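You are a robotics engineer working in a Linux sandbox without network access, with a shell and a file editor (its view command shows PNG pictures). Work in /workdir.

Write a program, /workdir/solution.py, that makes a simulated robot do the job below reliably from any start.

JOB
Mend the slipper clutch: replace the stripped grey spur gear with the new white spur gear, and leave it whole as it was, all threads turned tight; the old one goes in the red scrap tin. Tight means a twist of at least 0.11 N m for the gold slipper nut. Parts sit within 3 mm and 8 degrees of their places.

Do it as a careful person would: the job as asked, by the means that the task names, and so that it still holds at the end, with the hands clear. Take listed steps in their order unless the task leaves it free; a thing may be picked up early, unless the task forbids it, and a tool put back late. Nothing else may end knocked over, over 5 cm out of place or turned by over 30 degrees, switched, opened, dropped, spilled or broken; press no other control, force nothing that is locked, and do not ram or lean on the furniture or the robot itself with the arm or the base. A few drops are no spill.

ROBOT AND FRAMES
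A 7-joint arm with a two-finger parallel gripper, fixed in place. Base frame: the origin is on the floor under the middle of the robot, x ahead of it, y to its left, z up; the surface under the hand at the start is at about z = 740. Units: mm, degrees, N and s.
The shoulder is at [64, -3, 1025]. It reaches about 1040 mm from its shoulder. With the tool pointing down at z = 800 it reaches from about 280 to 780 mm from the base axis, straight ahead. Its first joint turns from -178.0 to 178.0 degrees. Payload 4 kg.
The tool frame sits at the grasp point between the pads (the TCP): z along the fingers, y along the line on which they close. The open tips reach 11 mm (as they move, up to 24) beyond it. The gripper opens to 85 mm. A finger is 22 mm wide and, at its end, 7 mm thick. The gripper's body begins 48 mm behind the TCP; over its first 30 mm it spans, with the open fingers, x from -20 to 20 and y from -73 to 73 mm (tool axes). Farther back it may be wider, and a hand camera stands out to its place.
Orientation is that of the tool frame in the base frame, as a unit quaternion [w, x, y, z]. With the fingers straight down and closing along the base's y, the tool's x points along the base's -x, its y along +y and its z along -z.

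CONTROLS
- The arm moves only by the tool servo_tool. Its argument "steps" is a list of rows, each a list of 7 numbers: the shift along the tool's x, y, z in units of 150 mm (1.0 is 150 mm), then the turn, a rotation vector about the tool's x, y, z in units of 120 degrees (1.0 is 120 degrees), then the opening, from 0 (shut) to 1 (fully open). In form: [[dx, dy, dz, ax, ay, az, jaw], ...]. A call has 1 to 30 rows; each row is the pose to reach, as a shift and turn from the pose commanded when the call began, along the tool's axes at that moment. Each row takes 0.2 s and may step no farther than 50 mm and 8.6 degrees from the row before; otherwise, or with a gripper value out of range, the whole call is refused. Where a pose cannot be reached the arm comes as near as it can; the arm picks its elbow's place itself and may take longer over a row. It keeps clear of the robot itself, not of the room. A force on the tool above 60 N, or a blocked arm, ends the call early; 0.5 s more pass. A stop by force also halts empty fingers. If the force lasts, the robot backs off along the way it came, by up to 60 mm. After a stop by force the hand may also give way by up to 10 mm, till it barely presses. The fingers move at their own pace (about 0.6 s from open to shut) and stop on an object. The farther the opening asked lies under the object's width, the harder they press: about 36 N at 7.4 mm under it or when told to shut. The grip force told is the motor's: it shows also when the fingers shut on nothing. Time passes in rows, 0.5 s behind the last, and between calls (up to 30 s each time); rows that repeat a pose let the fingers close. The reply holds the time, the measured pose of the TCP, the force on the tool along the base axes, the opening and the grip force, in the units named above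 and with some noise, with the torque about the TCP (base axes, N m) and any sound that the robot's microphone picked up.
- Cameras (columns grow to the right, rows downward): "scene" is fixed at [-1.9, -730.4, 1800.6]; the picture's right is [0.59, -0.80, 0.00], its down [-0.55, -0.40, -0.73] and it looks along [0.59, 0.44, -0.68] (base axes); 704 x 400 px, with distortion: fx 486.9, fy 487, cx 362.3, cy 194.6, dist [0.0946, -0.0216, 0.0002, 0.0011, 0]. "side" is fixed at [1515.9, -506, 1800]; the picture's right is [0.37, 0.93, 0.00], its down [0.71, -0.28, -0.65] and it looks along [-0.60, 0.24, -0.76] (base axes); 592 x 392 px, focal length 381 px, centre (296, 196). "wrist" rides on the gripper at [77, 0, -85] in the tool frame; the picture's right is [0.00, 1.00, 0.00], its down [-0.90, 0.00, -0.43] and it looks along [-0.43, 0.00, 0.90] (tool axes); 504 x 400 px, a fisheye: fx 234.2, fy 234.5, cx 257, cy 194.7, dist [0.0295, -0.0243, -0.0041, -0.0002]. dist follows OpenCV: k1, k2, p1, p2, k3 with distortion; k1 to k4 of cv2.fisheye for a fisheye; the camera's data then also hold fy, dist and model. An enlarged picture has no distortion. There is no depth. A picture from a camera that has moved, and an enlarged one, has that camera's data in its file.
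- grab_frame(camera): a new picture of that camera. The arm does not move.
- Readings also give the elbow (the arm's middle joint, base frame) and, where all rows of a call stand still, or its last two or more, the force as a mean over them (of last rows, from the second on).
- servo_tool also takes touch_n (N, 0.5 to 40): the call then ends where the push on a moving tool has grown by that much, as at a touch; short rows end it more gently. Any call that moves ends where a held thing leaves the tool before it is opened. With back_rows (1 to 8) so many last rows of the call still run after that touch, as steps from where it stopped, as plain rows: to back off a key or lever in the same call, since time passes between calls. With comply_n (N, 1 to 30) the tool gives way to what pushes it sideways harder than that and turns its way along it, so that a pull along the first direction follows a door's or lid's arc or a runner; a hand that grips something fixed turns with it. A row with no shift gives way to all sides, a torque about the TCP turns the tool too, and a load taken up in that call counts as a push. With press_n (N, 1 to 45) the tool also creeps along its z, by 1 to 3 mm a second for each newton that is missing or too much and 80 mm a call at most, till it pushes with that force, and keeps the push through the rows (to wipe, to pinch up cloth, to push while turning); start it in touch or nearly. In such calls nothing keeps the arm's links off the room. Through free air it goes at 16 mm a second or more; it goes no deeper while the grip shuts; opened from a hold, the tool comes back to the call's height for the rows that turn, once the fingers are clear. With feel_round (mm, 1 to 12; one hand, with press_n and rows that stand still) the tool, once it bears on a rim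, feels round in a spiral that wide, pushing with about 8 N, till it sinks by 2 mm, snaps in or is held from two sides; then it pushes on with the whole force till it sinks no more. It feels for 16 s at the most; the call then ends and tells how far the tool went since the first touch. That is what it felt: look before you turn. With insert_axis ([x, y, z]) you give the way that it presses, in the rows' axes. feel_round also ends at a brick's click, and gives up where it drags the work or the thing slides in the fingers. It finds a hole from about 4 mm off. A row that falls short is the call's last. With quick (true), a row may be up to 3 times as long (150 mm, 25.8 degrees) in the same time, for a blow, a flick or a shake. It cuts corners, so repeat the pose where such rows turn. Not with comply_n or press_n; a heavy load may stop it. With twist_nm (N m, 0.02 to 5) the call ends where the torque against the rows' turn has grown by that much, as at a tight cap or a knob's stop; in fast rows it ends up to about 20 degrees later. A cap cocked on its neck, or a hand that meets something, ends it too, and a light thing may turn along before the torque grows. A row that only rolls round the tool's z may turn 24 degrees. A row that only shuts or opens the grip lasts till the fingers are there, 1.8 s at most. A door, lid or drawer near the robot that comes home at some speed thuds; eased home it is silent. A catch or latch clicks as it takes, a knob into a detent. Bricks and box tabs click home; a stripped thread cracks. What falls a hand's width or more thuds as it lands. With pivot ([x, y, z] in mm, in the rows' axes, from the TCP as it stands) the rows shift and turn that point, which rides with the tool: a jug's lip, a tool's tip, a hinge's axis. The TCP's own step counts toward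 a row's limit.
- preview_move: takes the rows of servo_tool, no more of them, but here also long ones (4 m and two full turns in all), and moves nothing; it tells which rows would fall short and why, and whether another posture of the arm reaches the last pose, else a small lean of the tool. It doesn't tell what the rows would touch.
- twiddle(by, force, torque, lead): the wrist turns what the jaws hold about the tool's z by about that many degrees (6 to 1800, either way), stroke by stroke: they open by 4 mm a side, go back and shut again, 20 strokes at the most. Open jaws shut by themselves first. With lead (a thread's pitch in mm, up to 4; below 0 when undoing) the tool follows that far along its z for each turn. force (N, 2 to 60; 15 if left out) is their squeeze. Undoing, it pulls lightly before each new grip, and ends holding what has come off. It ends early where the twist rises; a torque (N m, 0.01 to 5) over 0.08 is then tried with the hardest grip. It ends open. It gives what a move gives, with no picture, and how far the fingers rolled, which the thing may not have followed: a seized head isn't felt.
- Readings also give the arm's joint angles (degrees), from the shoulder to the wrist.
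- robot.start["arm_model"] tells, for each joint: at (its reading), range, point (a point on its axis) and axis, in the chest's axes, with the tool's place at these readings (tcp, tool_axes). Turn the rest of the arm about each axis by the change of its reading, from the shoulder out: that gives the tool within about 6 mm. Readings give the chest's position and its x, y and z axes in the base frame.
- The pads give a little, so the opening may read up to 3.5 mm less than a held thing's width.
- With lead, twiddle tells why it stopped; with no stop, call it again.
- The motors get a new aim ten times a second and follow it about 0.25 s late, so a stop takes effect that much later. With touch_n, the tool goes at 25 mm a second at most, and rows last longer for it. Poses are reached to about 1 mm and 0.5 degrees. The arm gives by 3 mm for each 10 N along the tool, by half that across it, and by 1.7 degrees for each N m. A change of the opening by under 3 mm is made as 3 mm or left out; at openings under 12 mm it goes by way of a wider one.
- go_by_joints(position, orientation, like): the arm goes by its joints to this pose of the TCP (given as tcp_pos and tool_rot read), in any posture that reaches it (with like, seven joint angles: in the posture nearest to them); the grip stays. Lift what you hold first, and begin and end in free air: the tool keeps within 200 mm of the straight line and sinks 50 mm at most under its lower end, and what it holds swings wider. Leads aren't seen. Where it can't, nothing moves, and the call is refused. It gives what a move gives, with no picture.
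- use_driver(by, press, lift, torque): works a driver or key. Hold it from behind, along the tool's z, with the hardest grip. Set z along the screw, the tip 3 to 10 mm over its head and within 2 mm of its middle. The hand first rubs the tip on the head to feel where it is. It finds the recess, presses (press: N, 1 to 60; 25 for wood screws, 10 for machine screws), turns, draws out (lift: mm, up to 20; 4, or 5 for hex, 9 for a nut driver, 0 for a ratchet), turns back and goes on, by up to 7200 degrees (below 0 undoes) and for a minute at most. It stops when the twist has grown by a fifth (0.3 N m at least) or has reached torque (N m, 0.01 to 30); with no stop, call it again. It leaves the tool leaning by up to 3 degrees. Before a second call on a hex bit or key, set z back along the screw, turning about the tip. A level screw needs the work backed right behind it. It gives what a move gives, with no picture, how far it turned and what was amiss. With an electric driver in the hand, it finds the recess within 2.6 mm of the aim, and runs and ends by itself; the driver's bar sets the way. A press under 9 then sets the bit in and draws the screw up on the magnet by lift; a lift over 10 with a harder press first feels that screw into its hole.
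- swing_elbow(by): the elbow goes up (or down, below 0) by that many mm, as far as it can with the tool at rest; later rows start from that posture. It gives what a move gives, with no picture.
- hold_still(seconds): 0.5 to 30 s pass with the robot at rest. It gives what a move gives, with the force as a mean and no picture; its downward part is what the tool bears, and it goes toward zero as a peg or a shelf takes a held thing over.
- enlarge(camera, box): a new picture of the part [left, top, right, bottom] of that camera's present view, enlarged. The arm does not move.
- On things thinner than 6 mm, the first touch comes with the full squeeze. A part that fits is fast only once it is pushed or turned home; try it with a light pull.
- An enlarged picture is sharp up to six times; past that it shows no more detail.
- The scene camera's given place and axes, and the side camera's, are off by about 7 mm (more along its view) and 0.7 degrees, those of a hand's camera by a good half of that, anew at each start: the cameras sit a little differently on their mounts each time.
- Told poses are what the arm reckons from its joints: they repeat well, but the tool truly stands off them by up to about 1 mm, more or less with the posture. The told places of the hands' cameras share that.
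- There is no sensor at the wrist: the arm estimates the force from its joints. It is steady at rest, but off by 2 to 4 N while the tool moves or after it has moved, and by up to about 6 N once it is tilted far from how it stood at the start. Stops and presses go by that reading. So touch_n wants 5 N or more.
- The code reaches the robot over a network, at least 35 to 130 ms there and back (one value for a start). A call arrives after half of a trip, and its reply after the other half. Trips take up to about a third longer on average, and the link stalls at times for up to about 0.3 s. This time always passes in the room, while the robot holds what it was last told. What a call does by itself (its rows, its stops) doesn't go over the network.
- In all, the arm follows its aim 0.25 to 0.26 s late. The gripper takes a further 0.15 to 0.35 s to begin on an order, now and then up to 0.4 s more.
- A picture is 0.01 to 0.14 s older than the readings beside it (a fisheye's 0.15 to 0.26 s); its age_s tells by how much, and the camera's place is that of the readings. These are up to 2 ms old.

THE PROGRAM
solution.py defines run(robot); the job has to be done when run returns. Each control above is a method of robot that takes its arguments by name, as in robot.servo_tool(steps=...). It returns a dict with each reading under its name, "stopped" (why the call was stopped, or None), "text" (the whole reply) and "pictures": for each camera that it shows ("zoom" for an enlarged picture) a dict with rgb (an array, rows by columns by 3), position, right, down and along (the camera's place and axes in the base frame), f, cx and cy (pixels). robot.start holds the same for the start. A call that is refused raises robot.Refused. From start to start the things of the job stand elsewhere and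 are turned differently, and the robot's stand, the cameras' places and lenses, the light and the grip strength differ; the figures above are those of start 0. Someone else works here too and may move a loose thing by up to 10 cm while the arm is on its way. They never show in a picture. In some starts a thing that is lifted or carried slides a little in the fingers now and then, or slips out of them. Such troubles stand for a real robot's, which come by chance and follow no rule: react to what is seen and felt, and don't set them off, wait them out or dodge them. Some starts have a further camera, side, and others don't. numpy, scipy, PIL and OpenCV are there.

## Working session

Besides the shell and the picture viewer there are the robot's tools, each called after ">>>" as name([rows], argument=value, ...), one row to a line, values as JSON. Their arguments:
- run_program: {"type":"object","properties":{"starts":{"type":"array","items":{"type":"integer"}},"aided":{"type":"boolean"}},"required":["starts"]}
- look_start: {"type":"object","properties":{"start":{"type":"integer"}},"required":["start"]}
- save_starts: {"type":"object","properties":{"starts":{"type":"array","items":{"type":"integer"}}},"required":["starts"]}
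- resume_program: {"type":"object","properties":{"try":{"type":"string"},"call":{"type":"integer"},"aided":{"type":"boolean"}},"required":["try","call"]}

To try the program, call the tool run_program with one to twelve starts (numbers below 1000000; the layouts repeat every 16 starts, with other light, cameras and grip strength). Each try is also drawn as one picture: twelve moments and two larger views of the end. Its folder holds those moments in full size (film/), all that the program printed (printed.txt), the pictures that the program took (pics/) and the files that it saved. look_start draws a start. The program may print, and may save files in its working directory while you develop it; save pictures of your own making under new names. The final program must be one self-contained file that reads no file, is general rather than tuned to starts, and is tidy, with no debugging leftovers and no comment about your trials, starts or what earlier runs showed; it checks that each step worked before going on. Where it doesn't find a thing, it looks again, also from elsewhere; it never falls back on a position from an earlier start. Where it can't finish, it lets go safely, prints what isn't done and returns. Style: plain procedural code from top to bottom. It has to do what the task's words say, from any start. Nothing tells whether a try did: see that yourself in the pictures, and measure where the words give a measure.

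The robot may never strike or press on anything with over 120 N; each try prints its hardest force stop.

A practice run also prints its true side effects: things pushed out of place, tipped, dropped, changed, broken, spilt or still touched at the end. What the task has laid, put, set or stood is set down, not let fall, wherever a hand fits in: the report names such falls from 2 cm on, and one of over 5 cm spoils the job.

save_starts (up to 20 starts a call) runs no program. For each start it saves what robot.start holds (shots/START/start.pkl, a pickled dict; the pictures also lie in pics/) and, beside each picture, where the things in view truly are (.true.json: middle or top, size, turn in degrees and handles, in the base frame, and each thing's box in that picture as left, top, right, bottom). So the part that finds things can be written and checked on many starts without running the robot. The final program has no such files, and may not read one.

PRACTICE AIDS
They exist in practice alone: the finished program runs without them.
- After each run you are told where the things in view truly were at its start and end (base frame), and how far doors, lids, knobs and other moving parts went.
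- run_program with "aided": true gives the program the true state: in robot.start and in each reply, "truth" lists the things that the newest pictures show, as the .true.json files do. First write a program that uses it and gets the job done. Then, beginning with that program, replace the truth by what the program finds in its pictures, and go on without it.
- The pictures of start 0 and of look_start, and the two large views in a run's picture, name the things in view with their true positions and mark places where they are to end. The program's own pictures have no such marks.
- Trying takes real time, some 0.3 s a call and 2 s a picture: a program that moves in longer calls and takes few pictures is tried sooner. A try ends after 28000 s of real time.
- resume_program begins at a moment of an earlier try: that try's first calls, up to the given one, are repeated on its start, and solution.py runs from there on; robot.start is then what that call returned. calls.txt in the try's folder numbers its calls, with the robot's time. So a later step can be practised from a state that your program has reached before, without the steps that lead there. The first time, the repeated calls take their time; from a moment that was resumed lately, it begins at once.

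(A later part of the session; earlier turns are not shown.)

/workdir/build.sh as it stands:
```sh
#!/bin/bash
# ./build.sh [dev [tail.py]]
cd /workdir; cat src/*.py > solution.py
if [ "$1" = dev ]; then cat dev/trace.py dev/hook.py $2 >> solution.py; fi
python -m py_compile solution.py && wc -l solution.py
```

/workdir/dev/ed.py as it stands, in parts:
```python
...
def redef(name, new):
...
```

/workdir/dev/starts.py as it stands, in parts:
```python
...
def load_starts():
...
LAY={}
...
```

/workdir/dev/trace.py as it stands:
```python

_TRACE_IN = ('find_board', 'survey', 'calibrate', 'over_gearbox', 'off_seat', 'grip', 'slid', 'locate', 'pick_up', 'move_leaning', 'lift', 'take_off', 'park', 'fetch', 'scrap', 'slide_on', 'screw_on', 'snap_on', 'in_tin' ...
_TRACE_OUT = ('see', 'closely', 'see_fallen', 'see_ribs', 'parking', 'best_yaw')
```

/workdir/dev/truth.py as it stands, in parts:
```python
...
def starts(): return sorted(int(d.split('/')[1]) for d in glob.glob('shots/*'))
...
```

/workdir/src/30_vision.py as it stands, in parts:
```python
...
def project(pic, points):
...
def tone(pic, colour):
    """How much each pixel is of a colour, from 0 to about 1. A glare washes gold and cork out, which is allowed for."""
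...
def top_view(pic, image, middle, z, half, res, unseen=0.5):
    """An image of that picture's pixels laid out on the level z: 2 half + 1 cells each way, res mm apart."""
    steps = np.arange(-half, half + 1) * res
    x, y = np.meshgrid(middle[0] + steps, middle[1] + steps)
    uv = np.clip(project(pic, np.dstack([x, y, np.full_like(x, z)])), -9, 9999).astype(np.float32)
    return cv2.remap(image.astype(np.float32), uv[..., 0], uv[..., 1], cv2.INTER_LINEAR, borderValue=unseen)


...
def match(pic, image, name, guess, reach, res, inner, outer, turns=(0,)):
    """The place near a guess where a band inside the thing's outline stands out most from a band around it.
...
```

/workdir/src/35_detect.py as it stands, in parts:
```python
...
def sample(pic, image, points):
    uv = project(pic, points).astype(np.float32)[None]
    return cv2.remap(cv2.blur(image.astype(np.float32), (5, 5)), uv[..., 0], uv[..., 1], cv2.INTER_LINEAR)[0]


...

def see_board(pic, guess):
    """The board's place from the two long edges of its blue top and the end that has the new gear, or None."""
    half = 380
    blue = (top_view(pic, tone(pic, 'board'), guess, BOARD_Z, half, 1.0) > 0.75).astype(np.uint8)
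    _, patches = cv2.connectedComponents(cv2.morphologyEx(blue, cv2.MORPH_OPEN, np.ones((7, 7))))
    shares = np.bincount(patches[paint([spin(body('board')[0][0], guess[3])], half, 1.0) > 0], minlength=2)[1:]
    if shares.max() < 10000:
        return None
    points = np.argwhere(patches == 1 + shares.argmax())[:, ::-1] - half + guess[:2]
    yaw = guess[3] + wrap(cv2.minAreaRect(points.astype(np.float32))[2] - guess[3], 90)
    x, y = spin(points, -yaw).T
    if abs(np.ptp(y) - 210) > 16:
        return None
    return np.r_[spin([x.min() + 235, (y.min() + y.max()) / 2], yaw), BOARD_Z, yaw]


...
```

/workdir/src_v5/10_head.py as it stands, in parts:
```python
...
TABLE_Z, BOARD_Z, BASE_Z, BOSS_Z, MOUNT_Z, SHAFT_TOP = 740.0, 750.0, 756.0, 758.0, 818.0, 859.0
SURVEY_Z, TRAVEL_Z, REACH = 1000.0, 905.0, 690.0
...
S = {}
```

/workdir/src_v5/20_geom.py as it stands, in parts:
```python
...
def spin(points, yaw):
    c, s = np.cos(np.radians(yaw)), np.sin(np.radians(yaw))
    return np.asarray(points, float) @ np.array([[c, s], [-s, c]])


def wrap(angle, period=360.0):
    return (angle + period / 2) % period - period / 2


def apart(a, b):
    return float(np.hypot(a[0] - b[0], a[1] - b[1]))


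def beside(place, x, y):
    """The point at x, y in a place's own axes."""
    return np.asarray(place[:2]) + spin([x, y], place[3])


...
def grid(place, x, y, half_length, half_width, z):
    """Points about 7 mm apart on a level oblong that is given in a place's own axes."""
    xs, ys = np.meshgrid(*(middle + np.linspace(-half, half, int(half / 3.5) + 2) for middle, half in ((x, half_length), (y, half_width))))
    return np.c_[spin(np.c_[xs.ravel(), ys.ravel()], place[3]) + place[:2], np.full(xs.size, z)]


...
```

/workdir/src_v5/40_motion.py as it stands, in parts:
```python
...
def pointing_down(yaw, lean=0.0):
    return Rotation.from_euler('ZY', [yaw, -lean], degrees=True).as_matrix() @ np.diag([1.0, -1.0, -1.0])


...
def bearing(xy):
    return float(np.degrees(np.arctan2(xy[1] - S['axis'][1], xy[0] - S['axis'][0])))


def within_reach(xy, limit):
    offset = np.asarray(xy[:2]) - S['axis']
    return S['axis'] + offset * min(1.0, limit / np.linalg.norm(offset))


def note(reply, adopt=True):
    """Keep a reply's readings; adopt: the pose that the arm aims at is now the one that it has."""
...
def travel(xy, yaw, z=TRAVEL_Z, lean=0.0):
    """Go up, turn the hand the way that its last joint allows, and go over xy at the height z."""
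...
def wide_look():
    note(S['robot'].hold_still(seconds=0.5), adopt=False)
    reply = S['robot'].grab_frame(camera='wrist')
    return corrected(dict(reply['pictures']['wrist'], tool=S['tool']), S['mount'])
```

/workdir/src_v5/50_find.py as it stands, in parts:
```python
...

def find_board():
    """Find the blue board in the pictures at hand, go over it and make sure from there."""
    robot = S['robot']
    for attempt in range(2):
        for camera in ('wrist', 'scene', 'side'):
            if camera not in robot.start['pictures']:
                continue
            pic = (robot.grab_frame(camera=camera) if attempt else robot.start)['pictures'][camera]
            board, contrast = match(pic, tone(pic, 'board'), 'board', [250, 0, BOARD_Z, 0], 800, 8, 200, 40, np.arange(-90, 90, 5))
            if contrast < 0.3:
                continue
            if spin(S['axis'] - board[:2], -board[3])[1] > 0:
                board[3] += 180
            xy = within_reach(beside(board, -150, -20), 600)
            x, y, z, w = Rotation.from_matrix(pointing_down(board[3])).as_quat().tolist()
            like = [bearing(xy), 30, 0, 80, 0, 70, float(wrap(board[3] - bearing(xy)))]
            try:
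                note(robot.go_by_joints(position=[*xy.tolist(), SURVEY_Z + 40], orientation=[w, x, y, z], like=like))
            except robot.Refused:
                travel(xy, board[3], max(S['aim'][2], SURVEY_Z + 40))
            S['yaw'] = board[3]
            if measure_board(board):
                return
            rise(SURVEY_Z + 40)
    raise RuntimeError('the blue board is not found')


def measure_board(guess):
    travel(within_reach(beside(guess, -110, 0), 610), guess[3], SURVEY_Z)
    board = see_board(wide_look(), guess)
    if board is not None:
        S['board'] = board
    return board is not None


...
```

```bash
cd /workdir && cat src/[6-9]*.py; cat dev/starts.py dev/lib.py
```

```text
# ---------------------------------------------------------------- room for the hand

def footprint(name):
    """A part's middle along its own x, and its half length and half width."""
    return (7, 34, 27) if name == 'cover' else (0, PARTS[name]['radius'], PARTS[name]['radius'])


def things_around(skip):
    """Points spread over the tops of all things but one. The leaflet is taken to stand as near as the loose parts allow."""
    back = max([0] + [seen_from(S['board'], S[name])[1] - 110 for name in PARTS if S.get(name) is not None])
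    points = [grid(S['board'], *box) for box in FIXTURES] + [grid(S['gearbox'], *box) for box in GEARBOX]
    points += [grid(S['board'], x, y + back, *rest) for x, y, *rest in LEAFLET]
    if skip != 'tin':
        points.append(grid(S['tin'], 0, 0, 45, 40, 778))
    for name, part in PARTS.items():
        if name != skip and S.get(name) is not None:
            x, half_length, half_width = footprint(name)
            points.append(grid(S[name], x, 0, half_length, half_width, S[name][2] + part['height']))
    return np.vstack(points)


def hand_boxes(name, lean):
    """The hand, open for a part, as boxes (x, half length, half width, bottom) from the middle of its fingertips."""
    half = opening_for(name) / 2
    fingers = [(0, 11, half + 9, -1.5), (0, 14, half + 24, 12), (0, 14, 62, 30)]
    knuckles = [(0, 20, 73, up) for up in (45, 70)]
    wrist = [(0, 46, 46, up) for up in range(95, 350, 30)]
    camera = [(75, 30, 38, up) for up in (85, 115)]
    c, s = np.cos(np.radians(lean)), np.sin(np.radians(lean))
    return [(x * c - (up + 15) * s, half_length * c + 15 * abs(s), half_width, up * c + x * s - (half_length - 11) * abs(s))
            for x, half_length, half_width, up in fingers + knuckles + (wrist if lean else wrist[:1]) + camera]


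def clearance(points, place, yaw, boxes):
    """The least sideways distance from the points to boxes that stand over a place; below 0 where one lies inside."""
    x, y = spin(points[:, :2] - place[:2], -yaw).T
    least = 99.0
    for middle, half_length, half_width, bottom in boxes:
        high = points[:, 2] > place[2] + bottom
        if high.any():
            gaps = np.array([abs(x[high] - middle) - half_length, abs(y[high]) - half_width])
            least = min(least, (np.hypot(*np.maximum(gaps, 0)) + np.minimum(gaps.max(0), 0)).min())
    return least


def opening_for(name):
    return PARTS[name]['width'] + 14


def tips_over(name, place):
    """Where the fingertips are when they grip a part at a place."""
    return np.r_[place[:2], max(place[2] + PARTS[name]['grip'] - FINGER_LENGTH, min(place[2], BOARD_Z + 4) - 1)]


def best_yaw(name, tips, yaws, lean=0.0, skip=None):
    """Of the yaws, in the order of liking, the first that leaves the hand good room around a part, or else the roomiest."""
    points = things_around(skip or name)
    points = points[np.linalg.norm(points[:, :2] - tips[:2], axis=1) > PARTS[name]['radius']]
    yaws = [yaw for yaw in yaws if abs(wrist_angle(tips, yaw)) < 165] or yaws
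    return max(yaws, key=lambda yaw: min(clearance(points, tips, yaw, hand_boxes(name, lean)), 8))


def parking(name, lean=0.0):
    """The freest place for a part near the gearbox, on the board or just before it; its yaw is that of the hand.

    A leaning hand has its room out over the table's front edge.
    """
    board = S['board']
    points = things_around(name)
    middle, half_length, half_width = footprint(name)
    boxes = hand_boxes(name, lean) + [(middle, half_length + 4, half_width + 4, min(FINGER_LENGTH - PARTS[name]['grip'], 0) - 1)]
    busy = [S['tin']] + ([] if S.get('new gear') is None else [S['new gear']])
    spots = [(x, y) for x in range(-200, 101, 6) for y in (*range(-90, 91, 6), -142)] + ([BOSS] if 'gear' in name else [])
    best, best_worth = None, -np.inf
    for x, y in spots:
        xy = beside(board, x, y)
        z, distance = level(name, xy), apart(xy, S['axis'])
        liking = (0.04 * min(*(apart(xy, other) for other in busy), 70 + half_length) - 0.02 * np.hypot(x, y)
                  - 0.03 * max(x, 0) - 0.02 * max(y, 0) - 0.05 * max(distance - 600, 0) - (8 if y < -110 else 0)
                  - sum(12 for other in S['blocked'] if apart(xy, other) < 30 + half_length))
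        for turn in (np.sign(lean) * 90,) if lean else (0, -90, 90, 180):
            across = spin([[middle - half_length, half_width], [middle + half_length, -half_width]], turn)[:, 1] + y
            if (liking + 10 > best_worth and (abs(across).max() < 100 or abs(across + 142).max() < 20) and z <= BOSS_Z
                    and 340 < distance < REACH - 5 and abs(wrist_angle(xy, board[3] + turn)) < 160):
                gap = clearance(points, tips_over(name, [*xy, z]), board[3] + turn, boxes)
                worth = liking + min(gap, 10) + 10 * min(gap - 2, 0) - 0.01 * abs(turn)
                if worth > best_worth:
                    best, best_worth = np.array([*xy, z, board[3] + turn]), worth
    if best is None:
        raise RuntimeError(f'there is no room for the {name}')
    return best


# ---------------------------------------------------------------- holding parts

def holding(name):
    return S['jaw'] == 0 and abs(S['reply']['finger_gap'] - PARTS[name]['width']) < 3.5


def carry_z(name):
    return max(TRAVEL_Z, SHAFT_TOP + 18 + PARTS[name]['grip'])


def tcp_over(tips, ahead=0.0):
    """Where the TCP has to be for the fingertips to come down to a point, which then lies that far ahead of their middle."""
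    c, s = np.cos(np.radians(S['lean'])), np.sin(np.radians(S['lean']))
    return tips + [*spin([-ahead - FINGER_LENGTH * s, 0], S['yaw']), FINGER_LENGTH * c + 11 * abs(s)]


def grip(name, place, ahead=0.0):
    """Close the fingers on a part, and remember how it sits in them, as a place in the hand's axes."""
    S['jaw'] = opening_for(name)
    point = tcp_over(tips_over(name, place), ahead)
    move(point + [0, 0, 28], step=25)
    for step in (5, 2):
        if S['tcp'][2] > point[2] + 2:
            move(point, step=step, touch_n=12)
    if S['tcp'][2] < point[2] + 5:
        set_fingers(0)
    if not holding(name):
        set_fingers(opening_for(name))
        return False
    S['held'] = np.array([seen_from([*S['tcp'], hand_yaw()], place)[0], 0, place[2] - S['tcp'][2], wrap(place[3] - hand_yaw())])
    S['gripped_at'] = S['held'][2]
    return True


def let_go(name, spare=9):
    set_fingers(PARTS[name]['width'] + spare)
    rise(S['tcp'][2] + 30, step=6)


def lift(name, z):
    """Lift the held part, unless the gearbox's weight comes with it. True if it is held at the end."""
    start = S['aim'].copy()
    rise(start[2] + 8, step=2)
    if S['reply']['wrist_force'][2] < -8 and apart(start, S['gearbox']) < 50:
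        move(start, step=2)
        let_go(name)
    return holding(name) and rise(z, step=4) and holding(name)


def slid(name):
    """Measure how the held part sits now. Gives how far it has slid along the fingers: endless if it is gone.

    The camera looks in at a slant, so a part that has slid up or down is seen ahead of its place or behind it.
    """
    if not holding(name):
        return np.inf
    hand, held = np.r_[S['tcp'], hand_yaw()], S['held']
    if name != 'spring':
        place = np.r_[beside(hand, held[0], 0), hand[2:] + held[2:]]
        pic = look(place + [0, 0, PARTS[name]['height'], 0], 36, settle=False)
        for up in (0, -7, 7, -14, 14):
            seen = see(name, pic, place + [0, 0, up, 0], 10)
            if seen is not None:
                eye, depth = seen_from(hand, pic['position'])[0], pic['position'][2] - seen[2] - PARTS[name]['height']
                held[2] += up + depth * (1 - (eye - held[0]) / (eye - seen_from(hand, seen)[0]))
                held[3] = wrap(seen[3] - hand[3])
                break
    return abs(held[2] - S['gripped_at'])


def tcp_for(place, floor):
    """Where the TCP has to be for the held part to be at a place, as far as a floor under the fingertips allows."""
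    return np.r_[place[:2] - spin(S['held'][:2], S['yaw']), max(place[2] - S['held'][2], floor + FINGER_LENGTH - 2)]


def take_off(name):
    """Take a part off the shaft."""
    S['jaw'] = opening_for(name)
    if not (over_gearbox() and grip(name, on_shaft(name))):
        return False
    if name == 'nut':
        if not any('come off' in twiddle(by=-1800, lead=-PITCH, force=30) for _ in range(4)):
            return False
        S['held'][0] = seen_from([*S['tcp'], hand_yaw()], S['gearbox'])[0]
    return lift(name, carry_z(name) - 10)


def pick_up(name, yaws):
    """Take a close look at a loose part that stands as it should, and pick it up."""
    part, place = PARTS[name], S[name]
    S['jaw'] = opening_for(name)
    if not (travel(place, best_yaw(name, tips_over(name, place), yaws)) and move([*place[:2], place[2] + part['grip'] + 45])):
        return False
    seen = see(name, look(place + [0, 0, part['height'] / 2, 0], part['radius'] + 25), place, 15)
    return seen is not None and apart(seen, place) < 6 and grip(name, seen) and lift(name, S['tcp'][2] + 16)


def move_leaning(name, yaws, first, second, ahead):
    """Grip a loose part with the hand at one lean and set it down with the hand at another, which tips it by as much."""
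    place, goal = S[name], parking(name, second)
    S['jaw'] = opening_for(name)
    if (travel(place, best_yaw(name, tips_over(name, place), yaws, first), lean=first)
            and move(tcp_over(tips_over(name, place), ahead) + [0, 0, 28], step=5, touch_n=12) and grip(name, place, ahead)
            and lift(name, S['tcp'][2] + 16) and travel(goal, goal[3], carry_z(name), second)):
        point = tcp_over(tips_over(name, goal), ahead * np.cos(np.radians(second)))
        move(point + [0, 0, 35], step=20)
        move(point + [0, 0, 12], step=5, touch_n=12)
        feel_down(point - [0, 0, 2], 6)
        let_go(name, 14)
        S[name] = goal


def fetch(name):
    """Pick a loose part up. One that lies on its side or face is stood up first, and one that is far off brought near."""
    turns = np.array([0, 180, 25, -25, 155, -155, 45, -45, 135, -135, 65, -65, 115, -115, 90, -90])
    for _ in range(8):
        pic = locate(name)
        fallen = see_fallen(name, pic, S[name]) if name in SMALL else None
        place = S[name] = S[name] if fallen is None else fallen
        beyond = apart(place, S['axis']) - REACH
        if beyond > 100:
            raise RuntimeError(f'the {name} is out of reach')
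        if beyond > 0:
            move_leaning(name, bearing(place) + turns[abs(turns) <= 45], 3 + beyond / 5, 3 + beyond / 5, -5)
        elif fallen is not None:
            move_leaning(name, place[3] + turns[abs(wrap(turns, 180)) <= 25], 0, LEAN_BACK, -5)
        elif name == 'plate' and not see_ribs(pic, place):
            if pick_up(name, place[3] + turns) and park(name, LEAN_OVER):
                move_leaning(name, [S['board'][3] - 90], LEAN_OVER, LEAN_BACK, 8)
        elif pick_up(name, (S['board'] if 'gear' in name else place)[3] + turns):
            S[name] = None
            return True
        if holding(name):
            return False
        turns = np.roll(turns, -1)
    raise RuntimeError(f'the {name} cannot be picked up')


# ---------------------------------------------------------------- putting parts down

def park(name, room_to_lean=0.0):
    """Set the held part down on a free place of the board; where it meets something too early, on another one."""
    part = PARTS[name]
    for allowed in (10 if name == 'spring' else 5, 10, 20):
        place = parking(name, room_to_lean)
        if not (travel(place, place[3], carry_z(name)) and move(tcp_for(place, place[2]) + [0, 0, 55], step=25)):
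            return False
        note(S['robot'].hold_still(seconds=0.5), adopt=False)
        if slid(name) == np.inf:
            return False
        point = tcp_for(place, place[2])
        move(point + [0, 0, 14], step=5, touch_n=12)
        if feel_down(point, 5) > allowed:
            slid(name)
        if not holding(name):
            return False
        if S['tcp'][2] <= tcp_for(place, place[2])[2] + allowed:
            break
        S['blocked'].append(place)
    else:
        return False
    let_go(name)
    rise(S['tcp'][2] + 15)
    place[3] += S['held'][3]
    S[name] = see(name, look(place + [0, 0, part['height'] / 2, 0], part['radius'] + 25), place, 15)
    return S[name] is not None


def over_tin():
    """Bring the hand beside the tin, with the fingers along its length, and measure it. False if the arm was stopped."""
    for _ in range(4):
        tin = S['tin']
        yaws = tin[3] + 90 + np.array([0, 180, 20, -20, 160, 200, 35, -35, 145, 215])
        yaws = sorted(yaws, key=lambda yaw: abs(wrap(yaw - tin[3] - 90, 180)) + abs(wrap(yaw - S['board'][3])) / 20)
        yaw = best_yaw('old gear', tin + [0, 0, 2, 0], yaws, skip='tin')
        if not travel(tin[:2] - spin([45, 0], yaw), yaw):
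            return False
        seen = see('tin', look(tin + [0, 0, 15, 0], 105), tin, 40)
        if seen is None:
            find('tin', tin)
            continue
        S['tin'] = seen
        if apart(seen, tin) < 10 and abs(wrap(seen[3] - tin[3], 180)) < 12:
            return True
    raise RuntimeError('the tin is not seen clearly')


def in_tin(name):
    if not over_tin():
        return False
    floor = S['tin'] + [0, 0, 4, 0]
    return see(name, look(floor, 50, settle=False), floor, 22) is not None


def scrap(name):
    """Lay the held part in the tin."""
    if not over_tin() or slid(name) == np.inf:
        return False
    point = tcp_for(np.r_[S['tin'][:2], TABLE_Z + 4], TABLE_Z + 4)
    move(point + [0, 0, 70])
    move(point + [0, 0, 40], step=15)
    high = feel_down(point, 5, step=1.5)
    if high > 22 or not holding(name):
        return False
    let_go(name, 5)
    return in_tin(name)


def ready_over_shaft(name):
    """Bring the held part over the shaft. True if it still sits well in the fingers."""
    return over_gearbox(carry_z(name)) and slid(name) < 6


def slide_on(name):
    """Slide the held part down the shaft to its seat."""
    if not ready_over_shaft(name):
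        return False
    place = on_shaft(name)
    if name == 'new gear':
        S['yaw'] = place[3] - wrap(S['held'][3], 60)
    point = tcp_for(place, MOUNT_Z + 4 if name == 'new gear' else place[2])
    move(point + [0, 0, SHAFT_TOP + 10 - place[2]], step=10)
    near_enough = 10 if name == 'spring' else 2
    for _ in range(3):
        if feel_down(point, 8, step=2) < near_enough or not holding(name):
            break
        feel_round()
        point[:2] = S['tcp'][:2]
    if S['tcp'][2] > point[2] + max(near_enough, 5) or not holding(name):
        return False
    let_go(name)
    return off_seat(name) < 1.8


def screw_on(name):
    """Feel the held nut onto the shaft's tip and turn it till two goes running end at the twist asked for."""
    if not ready_over_shaft(name):
        return False
    tip = tcp_for(np.r_[S['gearbox'][:2], SHAFT_TOP], MOUNT_Z)
    move(tip + [0, 0, 7], step=10)
    feel_down(tip - [0, 0, 4], 5)
    if not (holding(name) and (feel_round() or S['tcp'][2] < tip[2] - 2.2) and holding(name)):
        return False
    tight = 0
    for _ in range(7):
        why = twiddle(by=1080, lead=PITCH, force=30, torque=TWIST)
        tight = tight + 1 if 'torque' in why else 0
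        if tight == 2 or 'nothing' in why:
            break
    let_go(name)
    return tight == 2 and off_seat(name) < 1.4


def snap_on(name):
    """Set the held cover on its rim, and push on its top with shut fingers till it is heard to snap home."""
    if not ready_over_shaft(name):
        return False
    place = on_shaft(name)
    S.update(yaw=place[3] - S['held'][3], heard='')
    point = tcp_for(place, MOUNT_Z)
    move(point + [0, 0, 48], step=10)
    move(point + [0, 0, 10], step=4, touch_n=8)
    if feel_down(point, 6) > 5 or not holding(name):
        return False
    let_go(name, 14)
    if off_seat(name) > 4:
        return False
    set_fingers(0)
    top = np.r_[beside(S['gearbox'], 3, 0), place[2] + PARTS[name]['height'] + FINGER_LENGTH]
    move(top + [0, 0, 8], step=10)
    feel_down(top, 5)
    for force in (30, 38, 45):
        if 'snap' not in S['heard']:
            servo([np.zeros(6)] * 12, press_n=force)
    move(S['aim'] + [0, 0, 35], step=10)
    S['jaw'] = opening_for(name)
    return off_seat(name) < 2 and 'snap' in S['heard']


# ---------------------------------------------------------------- the job

def bring(name, put):
    """Take a part up and put it where it has to go. After a miss, set it down afresh or find it, and try again.

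    S[name] is the place where a part lies loose, and None while it is on the shaft or in the hand.
    """
    S['part'] = name
    for attempt in range(6):
        if attempt:
            near = S['tcp'].copy()
            if not (holding(name) and lift(name, carry_z(name)) and park(name)):
                if holding(name):
                    continue
                set_fingers(opening_for(name))
                rise(carry_z(name), step=10)
                if put is scrap and in_tin(name):
                    return
                S[name] = None if off_seat(name) < 5 else survey(name, near)
        if (take_off(name) if S.get(name) is None else fetch(name)) and put(name):
            return
    raise RuntimeError(f'the {name} does not get to its place')


def get_bearings():
    find_board()
    find('gearbox')
    calibrate()
    measure_board(S['board'])
    find('gearbox')
    find('tin')


def leave():
    """Set down what is held, and take the hand clear."""
    name = S.get('part')
    try:
        if name and holding(name) and lift(name, carry_z(name)):
            park(name)
    except Exception as trouble:
        print('Not set down on a free place:', trouble)
    if name and holding(name):
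        feel_down(np.r_[S['aim'][:2], TABLE_Z + FINGER_LENGTH], 6, step=4)
        let_go(name)
    rise(TRAVEL_Z + 35, step=15)


def run(robot):
    S.clear()
    S.update(robot=robot, mount=np.zeros(6), jaw=85.0, lean=0.0, heard='', blocked=[],
             axis=np.array(robot.start['arm_model']['point'][0][:2]))
    note(robot.start)
    S['yaw'] = hand_yaw()
    S['lens'] = dict(robot.start['pictures']['wrist'], tool=S['tool'], tcp=S['tcp'])
    steps = [('cover', park), ('nut', park), ('spring', park), ('plate', park), ('old gear', scrap),
             ('new gear', slide_on), ('plate', slide_on), ('spring', slide_on), ('nut', screw_on), ('cover', snap_on)]
    try:
        get_bearings()
        while steps:
            bring(*steps[0])
            del steps[0]
        if not in_tin('old gear'):
            find('old gear', S['tin'])
            bring('old gear', scrap)
        print('Done.')
    except Exception as trouble:
        print(f'Not done: {trouble}. Left to do:', ', '.join(f'{name} ({put.__name__})' for name, put in steps) or 'old gear (scrap)')
    try:
        leave()
    except robot.Refused as trouble:
        print('The hand is not clear:', trouble)
import re,os
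def load_starts():
    out={}
    for d in sorted(glob.glob('shots/*/pics')+glob.glob('runs/*/pics')):
        n=int(re.search(r'(\d+)/pics',d)[1])
        if n in out or not os.path.exists(d+'/000_scene.png') or d.startswith('runs/030'): continue
        P={}
        for cam in ('wrist','scene','side'):
            p=f'{d}/000_{cam}'
            if os.path.exists(p+'.json') and os.path.exists(p+'.png'):
                P[cam]={k:(np.array(v) if isinstance(v,list) else v) for k,v in json.load(open(p+'.json')).items()}
                P[cam]['rgb']=cv2.imread(p+'.png')[:,:,::-1].copy()
        if 'wrist' in P: out[n]=P
    return out
LAY={}
for f in glob.glob('shots/*/pics/*.true.json'):
    d=json.load(open(f)); d=d if isinstance(d,list) else d.get('things',d)
    for t in d:
        if t['name']=='blue parts board': LAY[int(f.split('/')[1])%16]=np.array([*t['centre'][:2],750,t['yaw']])
LAY[10]=np.array([739,-56,750,-45.]); LAY[11]=np.array([433,-562,750,-90.])
import sys, time, pickle, glob, json; sys.path.insert(0, 'dev')
for f in sorted(glob.glob('src/*.py')): exec(open(f).read())
np.set_printoptions(precision=2, suppress=True, linewidth=190)
def views(run):
    V = pickle.load(open(f'runs/{run}/views.pkl', 'rb'))
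    for v in V: v['rgb'] = cv2.imread(f'runs/{run}/v{v["id"]:03d}.jpg')[:, :, ::-1]
    return V
```

```bash
cd /workdir && cp -r src src_v6 && cat > /tmp/e1.py <<'EOF'
import sys; sys.path.insert(0,'/workdir/dev'); from ed import *
sub('''def see_board(pic, guess):''','''def see_board_from_afar(pics):
    """The board's rough place in several pictures, laid over each other on its level: blue, with red things on it. Or None."""
    half, res, middle = 140, 8, np.array([250, 0, BOARD_Z, 0])
    above = dict(position=middle[:3] + [0, 0, 1000 * res], right=[1, 0, 0], down=[0, 1, 0], along=[0, 0, -1], f=1000, cx=half, cy=half)
    blue = np.mean([top_view(pic, tone(pic, 'board'), middle, BOARD_Z, half, res) for pic in pics], 0)
    red = np.max([top_view(pic, tone(pic, 'red'), middle, (BOARD_Z + MOUNT_Z) / 2, half, res, 0) for pic in pics], 0)
    for _ in range(4):
        board, contrast = match(above, blue, 'board', middle, 800, res, 200, 40, np.arange(-90, 90, 5))
        top = grid(board, 0, 0, 235, 105, BOARD_Z)
        if contrast > 0.2 and sample(above, red, top).mean() > 0.025:
            return board
        cv2.fillConvexPoly(blue, cv2.convexHull(project(above, top).astype(np.int32)), 0.5)
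    return None


def see_board(pic, guess):''')
redef('find_board','''
def find_board():
    """Find the blue board with all cameras, go over it and make sure from there; else turn the hand and look anew."""
    robot = S['robot']
    pics = list(robot.start['pictures'].values())
    for _ in range(5):
        board = see_board_from_afar(pics)
        if board is not None:
            if spin(S['axis'] - board[:2], -board[3])[1] > 0:
                board[3] += 180
            xy = within_reach(beside(board, -150, -20), 600)
            x, y, z, w = Rotation.from_matrix(pointing_down(board[3])).as_quat().tolist()
            like = [bearing(xy), 30, 0, 80, 0, 70, float(wrap(board[3] - bearing(xy)))]
            try:
                note(robot.go_by_joints(position=[*xy.tolist(), SURVEY_Z + 40], orientation=[w, x, y, z], like=like))
            except robot.Refused:
                travel(xy, board[3], max(S['aim'][2], SURVEY_Z + 40))
            S['yaw'] = board[3]
            if measure_board(board):
                return
        travel(S['aim'], S['yaw'] + 90, max(S['aim'][2], SURVEY_Z + 40))
        pics = [wide_look()] + [robot.grab_frame(camera=name)['pictures'][name] for name in robot.start['pictures'] if name != 'wrist']
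    raise RuntimeError('the blue board is not found')
''')
EOF
python /tmp/e1.py && cat > dev/t_first3.py <<'EOF'
exec(open('dev/lib.py').read()); exec(open('dev/starts.py').read())
from multiprocessing import Pool
cv2.setNumThreads(1)
ST=load_starts()
def job(a):
    n,cams=a; t=LAY[n%16]
    t0=time.process_time()
    b=see_board_from_afar([ST[n][c] for c in cams if c in ST[n]])
    if b is None: return n,9999,0,0
    return n,round(apart(b,t)),round(wrap(b[3]-t[3],180)),round(time.process_time()-t0,1)
print(len(ST), sum('side' in p for p in ST.values()))
for cams in (('wrist','scene'),('wrist','scene','side'),('scene',),('wrist',)):
    with Pool(2) as P: R=P.map(job,[(n,cams) for n in sorted(ST)])
    print(cams,'(n, off, yaw, s)', 'none:',sum(r[1]==9999 for r in R), 'wrong:',sum(100<r[1]<9999 for r in R))
    R=[r for r in R if r[1]<9999]
    for label,key in (('far',lambda r:-r[1]),('yaw',lambda r:-abs(r[2]))):
        print(' ',label,sorted(R,key=key)[:6])
EOF
python dev/t_first3.py
```

```text
172 172
('wrist', 'scene') (n, off, yaw, s) none: 0 wrong: 0
  far [(321, 68, 0, 0.2), (2, 36, 8, 0.2), (168, 31, -2, 0.2), (337, 30, -2, 0.2), (174, 29, 0, 0.2), (307, 27, 0, 0.2)]
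  yaw [(134, 19, 9, 0.2), (2, 36, 8, 0.2), (339, 20, 6, 0.2), (327, 18, 5, 0.2), (175, 20, 4, 0.2), (404, 16, 4, 0.2)]
('wrist', 'scene', 'side') (n, off, yaw, s) none: 0 wrong: 0
  far [(321, 57, 0, 0.3), (115, 33, 0, 0.3), (117, 31, 0, 0.3), (149, 29, 0, 0.3), (141, 26, 0, 0.3), (400, 25, 0, 0.3)]
  yaw [(2, 16, 5, 0.3), (130, 9, 3, 0.3), (18, 2, 2, 0.3), (34, 6, 2, 0.3), (100, 10, 2, 0.3), (144, 3, 2, 0.3)]
('scene',) (n, off, yaw, s) none: 0 wrong: 0
  far [(137, 93, 0, 0.2), (330, 91, 1, 0.2), (122, 80, -1, 0.2), (326, 79, 0, 0.2), (147, 77, 0, 0.2), (173, 77, 1, 0.2)]
  yaw [(2, 62, 1, 0.2), (4, 29, 1, 0.2), (10, 50, -1, 0.2), (18, 54, 1, 0.2), (20, 28, 1, 0.2), (26, 33, -1, 0.1)]
('wrist',) (n, off, yaw, s) none: 3 wrong: 0
  far [(402, 23, -1, 0.2), (33, 22, 0, 0.1), (406, 22, 0, 0.3), (322, 21, 0, 0.2), (164, 20, 0, 0.2), (336, 19, 0, 0.1)]
  yaw [(140, 11, -2, 0.1), (0, 9, -1, 0.2), (1, 8, 1, 0.2), (2, 6, 1, 0.2), (17, 3, 1, 0.2), (106, 6, 1, 0.1)]
```

```bash
cd /workdir && ./build.sh && python -m pyflakes solution.py 2>/dev/null; awk 'length>140' solution.py | wc -l; cp solution.py final_v3.py; cat sm.sh
```

```text
1166 solution.py
0
#!/bin/bash
# short log of a run: sm.sh RUN [width] [from] [to]
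awk -v a=${3:-0} -v b=${4:-99999} '$1>=a && $1<=b' runs/$1/log.txt | grep -v ' \. \|closely\|<- survey\|over_gearbox\| slid [a-z ]*$\| off_seat [a-z ]*$\|best_yaw\|<- .* None\| feel_down \[\|twiddle by\|see gearbox.*\] $\| grip [a-z ]* \[\| lift \|<- locate\|<- lift True' | sed -E 's/<pic ([0-9]+)> \[[^]]*\]/p\1/; s/ +/ /g; s/\.0([,)])/\1/g' | grep -v 'PIC.*{}' | cut -c1-${2:-170}
```

>>> run_program(starts=[406,337], aided=false)

```text
start 406: the program ran to its end; ended at 786 s after 316 calls; force stops 0; side effects: none; picture: runs/037_start406/film.png
truly, at the start (base frame, mm): new white spur gear middle [385.0, -350.0, 761.0], turned -90.0 degrees; black gear cover middle [433.0, -569.0, 843.0], turned -90.0 degrees; red scrap tin top [495.0, -374.0, 754.0], turned -90.0 degrees
truly, at the end (base frame, mm): new white spur gear middle [433.0, -562.0, 831.0], turned -90.0 degrees; black gear cover middle [433.0, -569.0, 843.0], turned -90.0 degrees; stripped grey spur gear middle [496.0, -374.0, 757.0], turned 0.0 degrees; red scrap tin top [495.0, -374.0, 754.0], turned -90.0 degrees; red scrap tin middle [495.0, -374.0, 759.0], turned -90.0 degrees; black rod end middle [516.0, -235.0, 761.0], turned -90.0 degrees; gold spring cup middle [458.0, -262.0, 754.0], turned -90.0 degrees; long red spring middle [458.0, -209.0, 765.0], turned -90.0 degrees; white spring divider middle [398.0, -262.0, 753.0], turned -90.0 degrees; test gearbox middle [433.0, -562.0, 804.0], turned -90.0 degrees; short blue spring middle [398.0, -209.0, 758.0], turned -90.0 degrees; blue parts board middle [433.0, -562.0, 751.0], turned -90.0 degrees; gold shock body middle [455.0, -155.0, 767.0], turned -90.0 degrees; slipper clutch leaflet middle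 [744.0, -570.0, 873.0], turned -70.0 degrees; shock stand middle [458.0, -52.0, 767.0], turned -90.0 degrees; shock pair leaflet middle [717.0, -52.0, 873.0], turned -90.0 degrees
Done.

start 337: the program ran to its end; ended at 803 s after 308 calls; force stops 0; side effects: none; picture: runs/037_start337/film.png
truly, at the start (base frame, mm): new white spur gear middle [555.0, 60.0, 761.0], turned -45.0 degrees; black gear cover middle [744.0, -60.0, 843.0], turned -45.0 degrees; red scrap tin top [589.0, -66.0, 753.0], turned 49.0 degrees; shock stand middle [396.0, 322.0, 767.0], turned -45.0 degrees; gold shock body middle [467.0, 247.0, 767.0], turned -45.0 degrees; grey parts board middle [396.0, 322.0, 753.0], turned -45.0 degrees; long red spring middle [507.0, 211.0, 765.0], turned -45.0 degrees; shock pair leaflet middle [579.0, 505.0, 873.0], turned -45.0 degrees; white spring divider middle [502.0, 132.0, 753.0], turned -45.0 degrees; gold spring cup middle [544.0, 174.0, 754.0], turned -45.0 degrees
truly, at the end (base frame, mm): new white spur gear middle [739.0, -56.0, 831.0], turned -44.0 degrees; black gear cover middle [744.0, -61.0, 843.0], turned -45.0 degrees; stripped grey spur gear middle [587.0, -69.0, 756.0], turned -40.0 degrees; red scrap tin top [587.0, -68.0, 753.0], turned 48.0 degrees; red scrap tin middle [587.0, -68.0, 758.0], turned 48.0 degrees; test gearbox middle [739.0, -56.0, 804.0], turned -45.0 degrees; blue parts board middle [739.0, -56.0, 751.0], turned -45.0 degrees; gold spring cup middle [544.0, 174.0, 754.0], turned -45.0 degrees; black rod end middle [566.0, 234.0, 761.0], turned -45.0 degrees; gold shock body middle [467.0, 247.0, 767.0], turned -45.0 degrees; shock stand middle [396.0, 322.0, 767.0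], turned -45.0 degrees; grey parts board middle [396.0, 322.0, 753.0], turned -45.0 degrees; slipper clutch leaflet middle [933.0, 184.0, 873.0], turned -40.0 degrees
Done.
```

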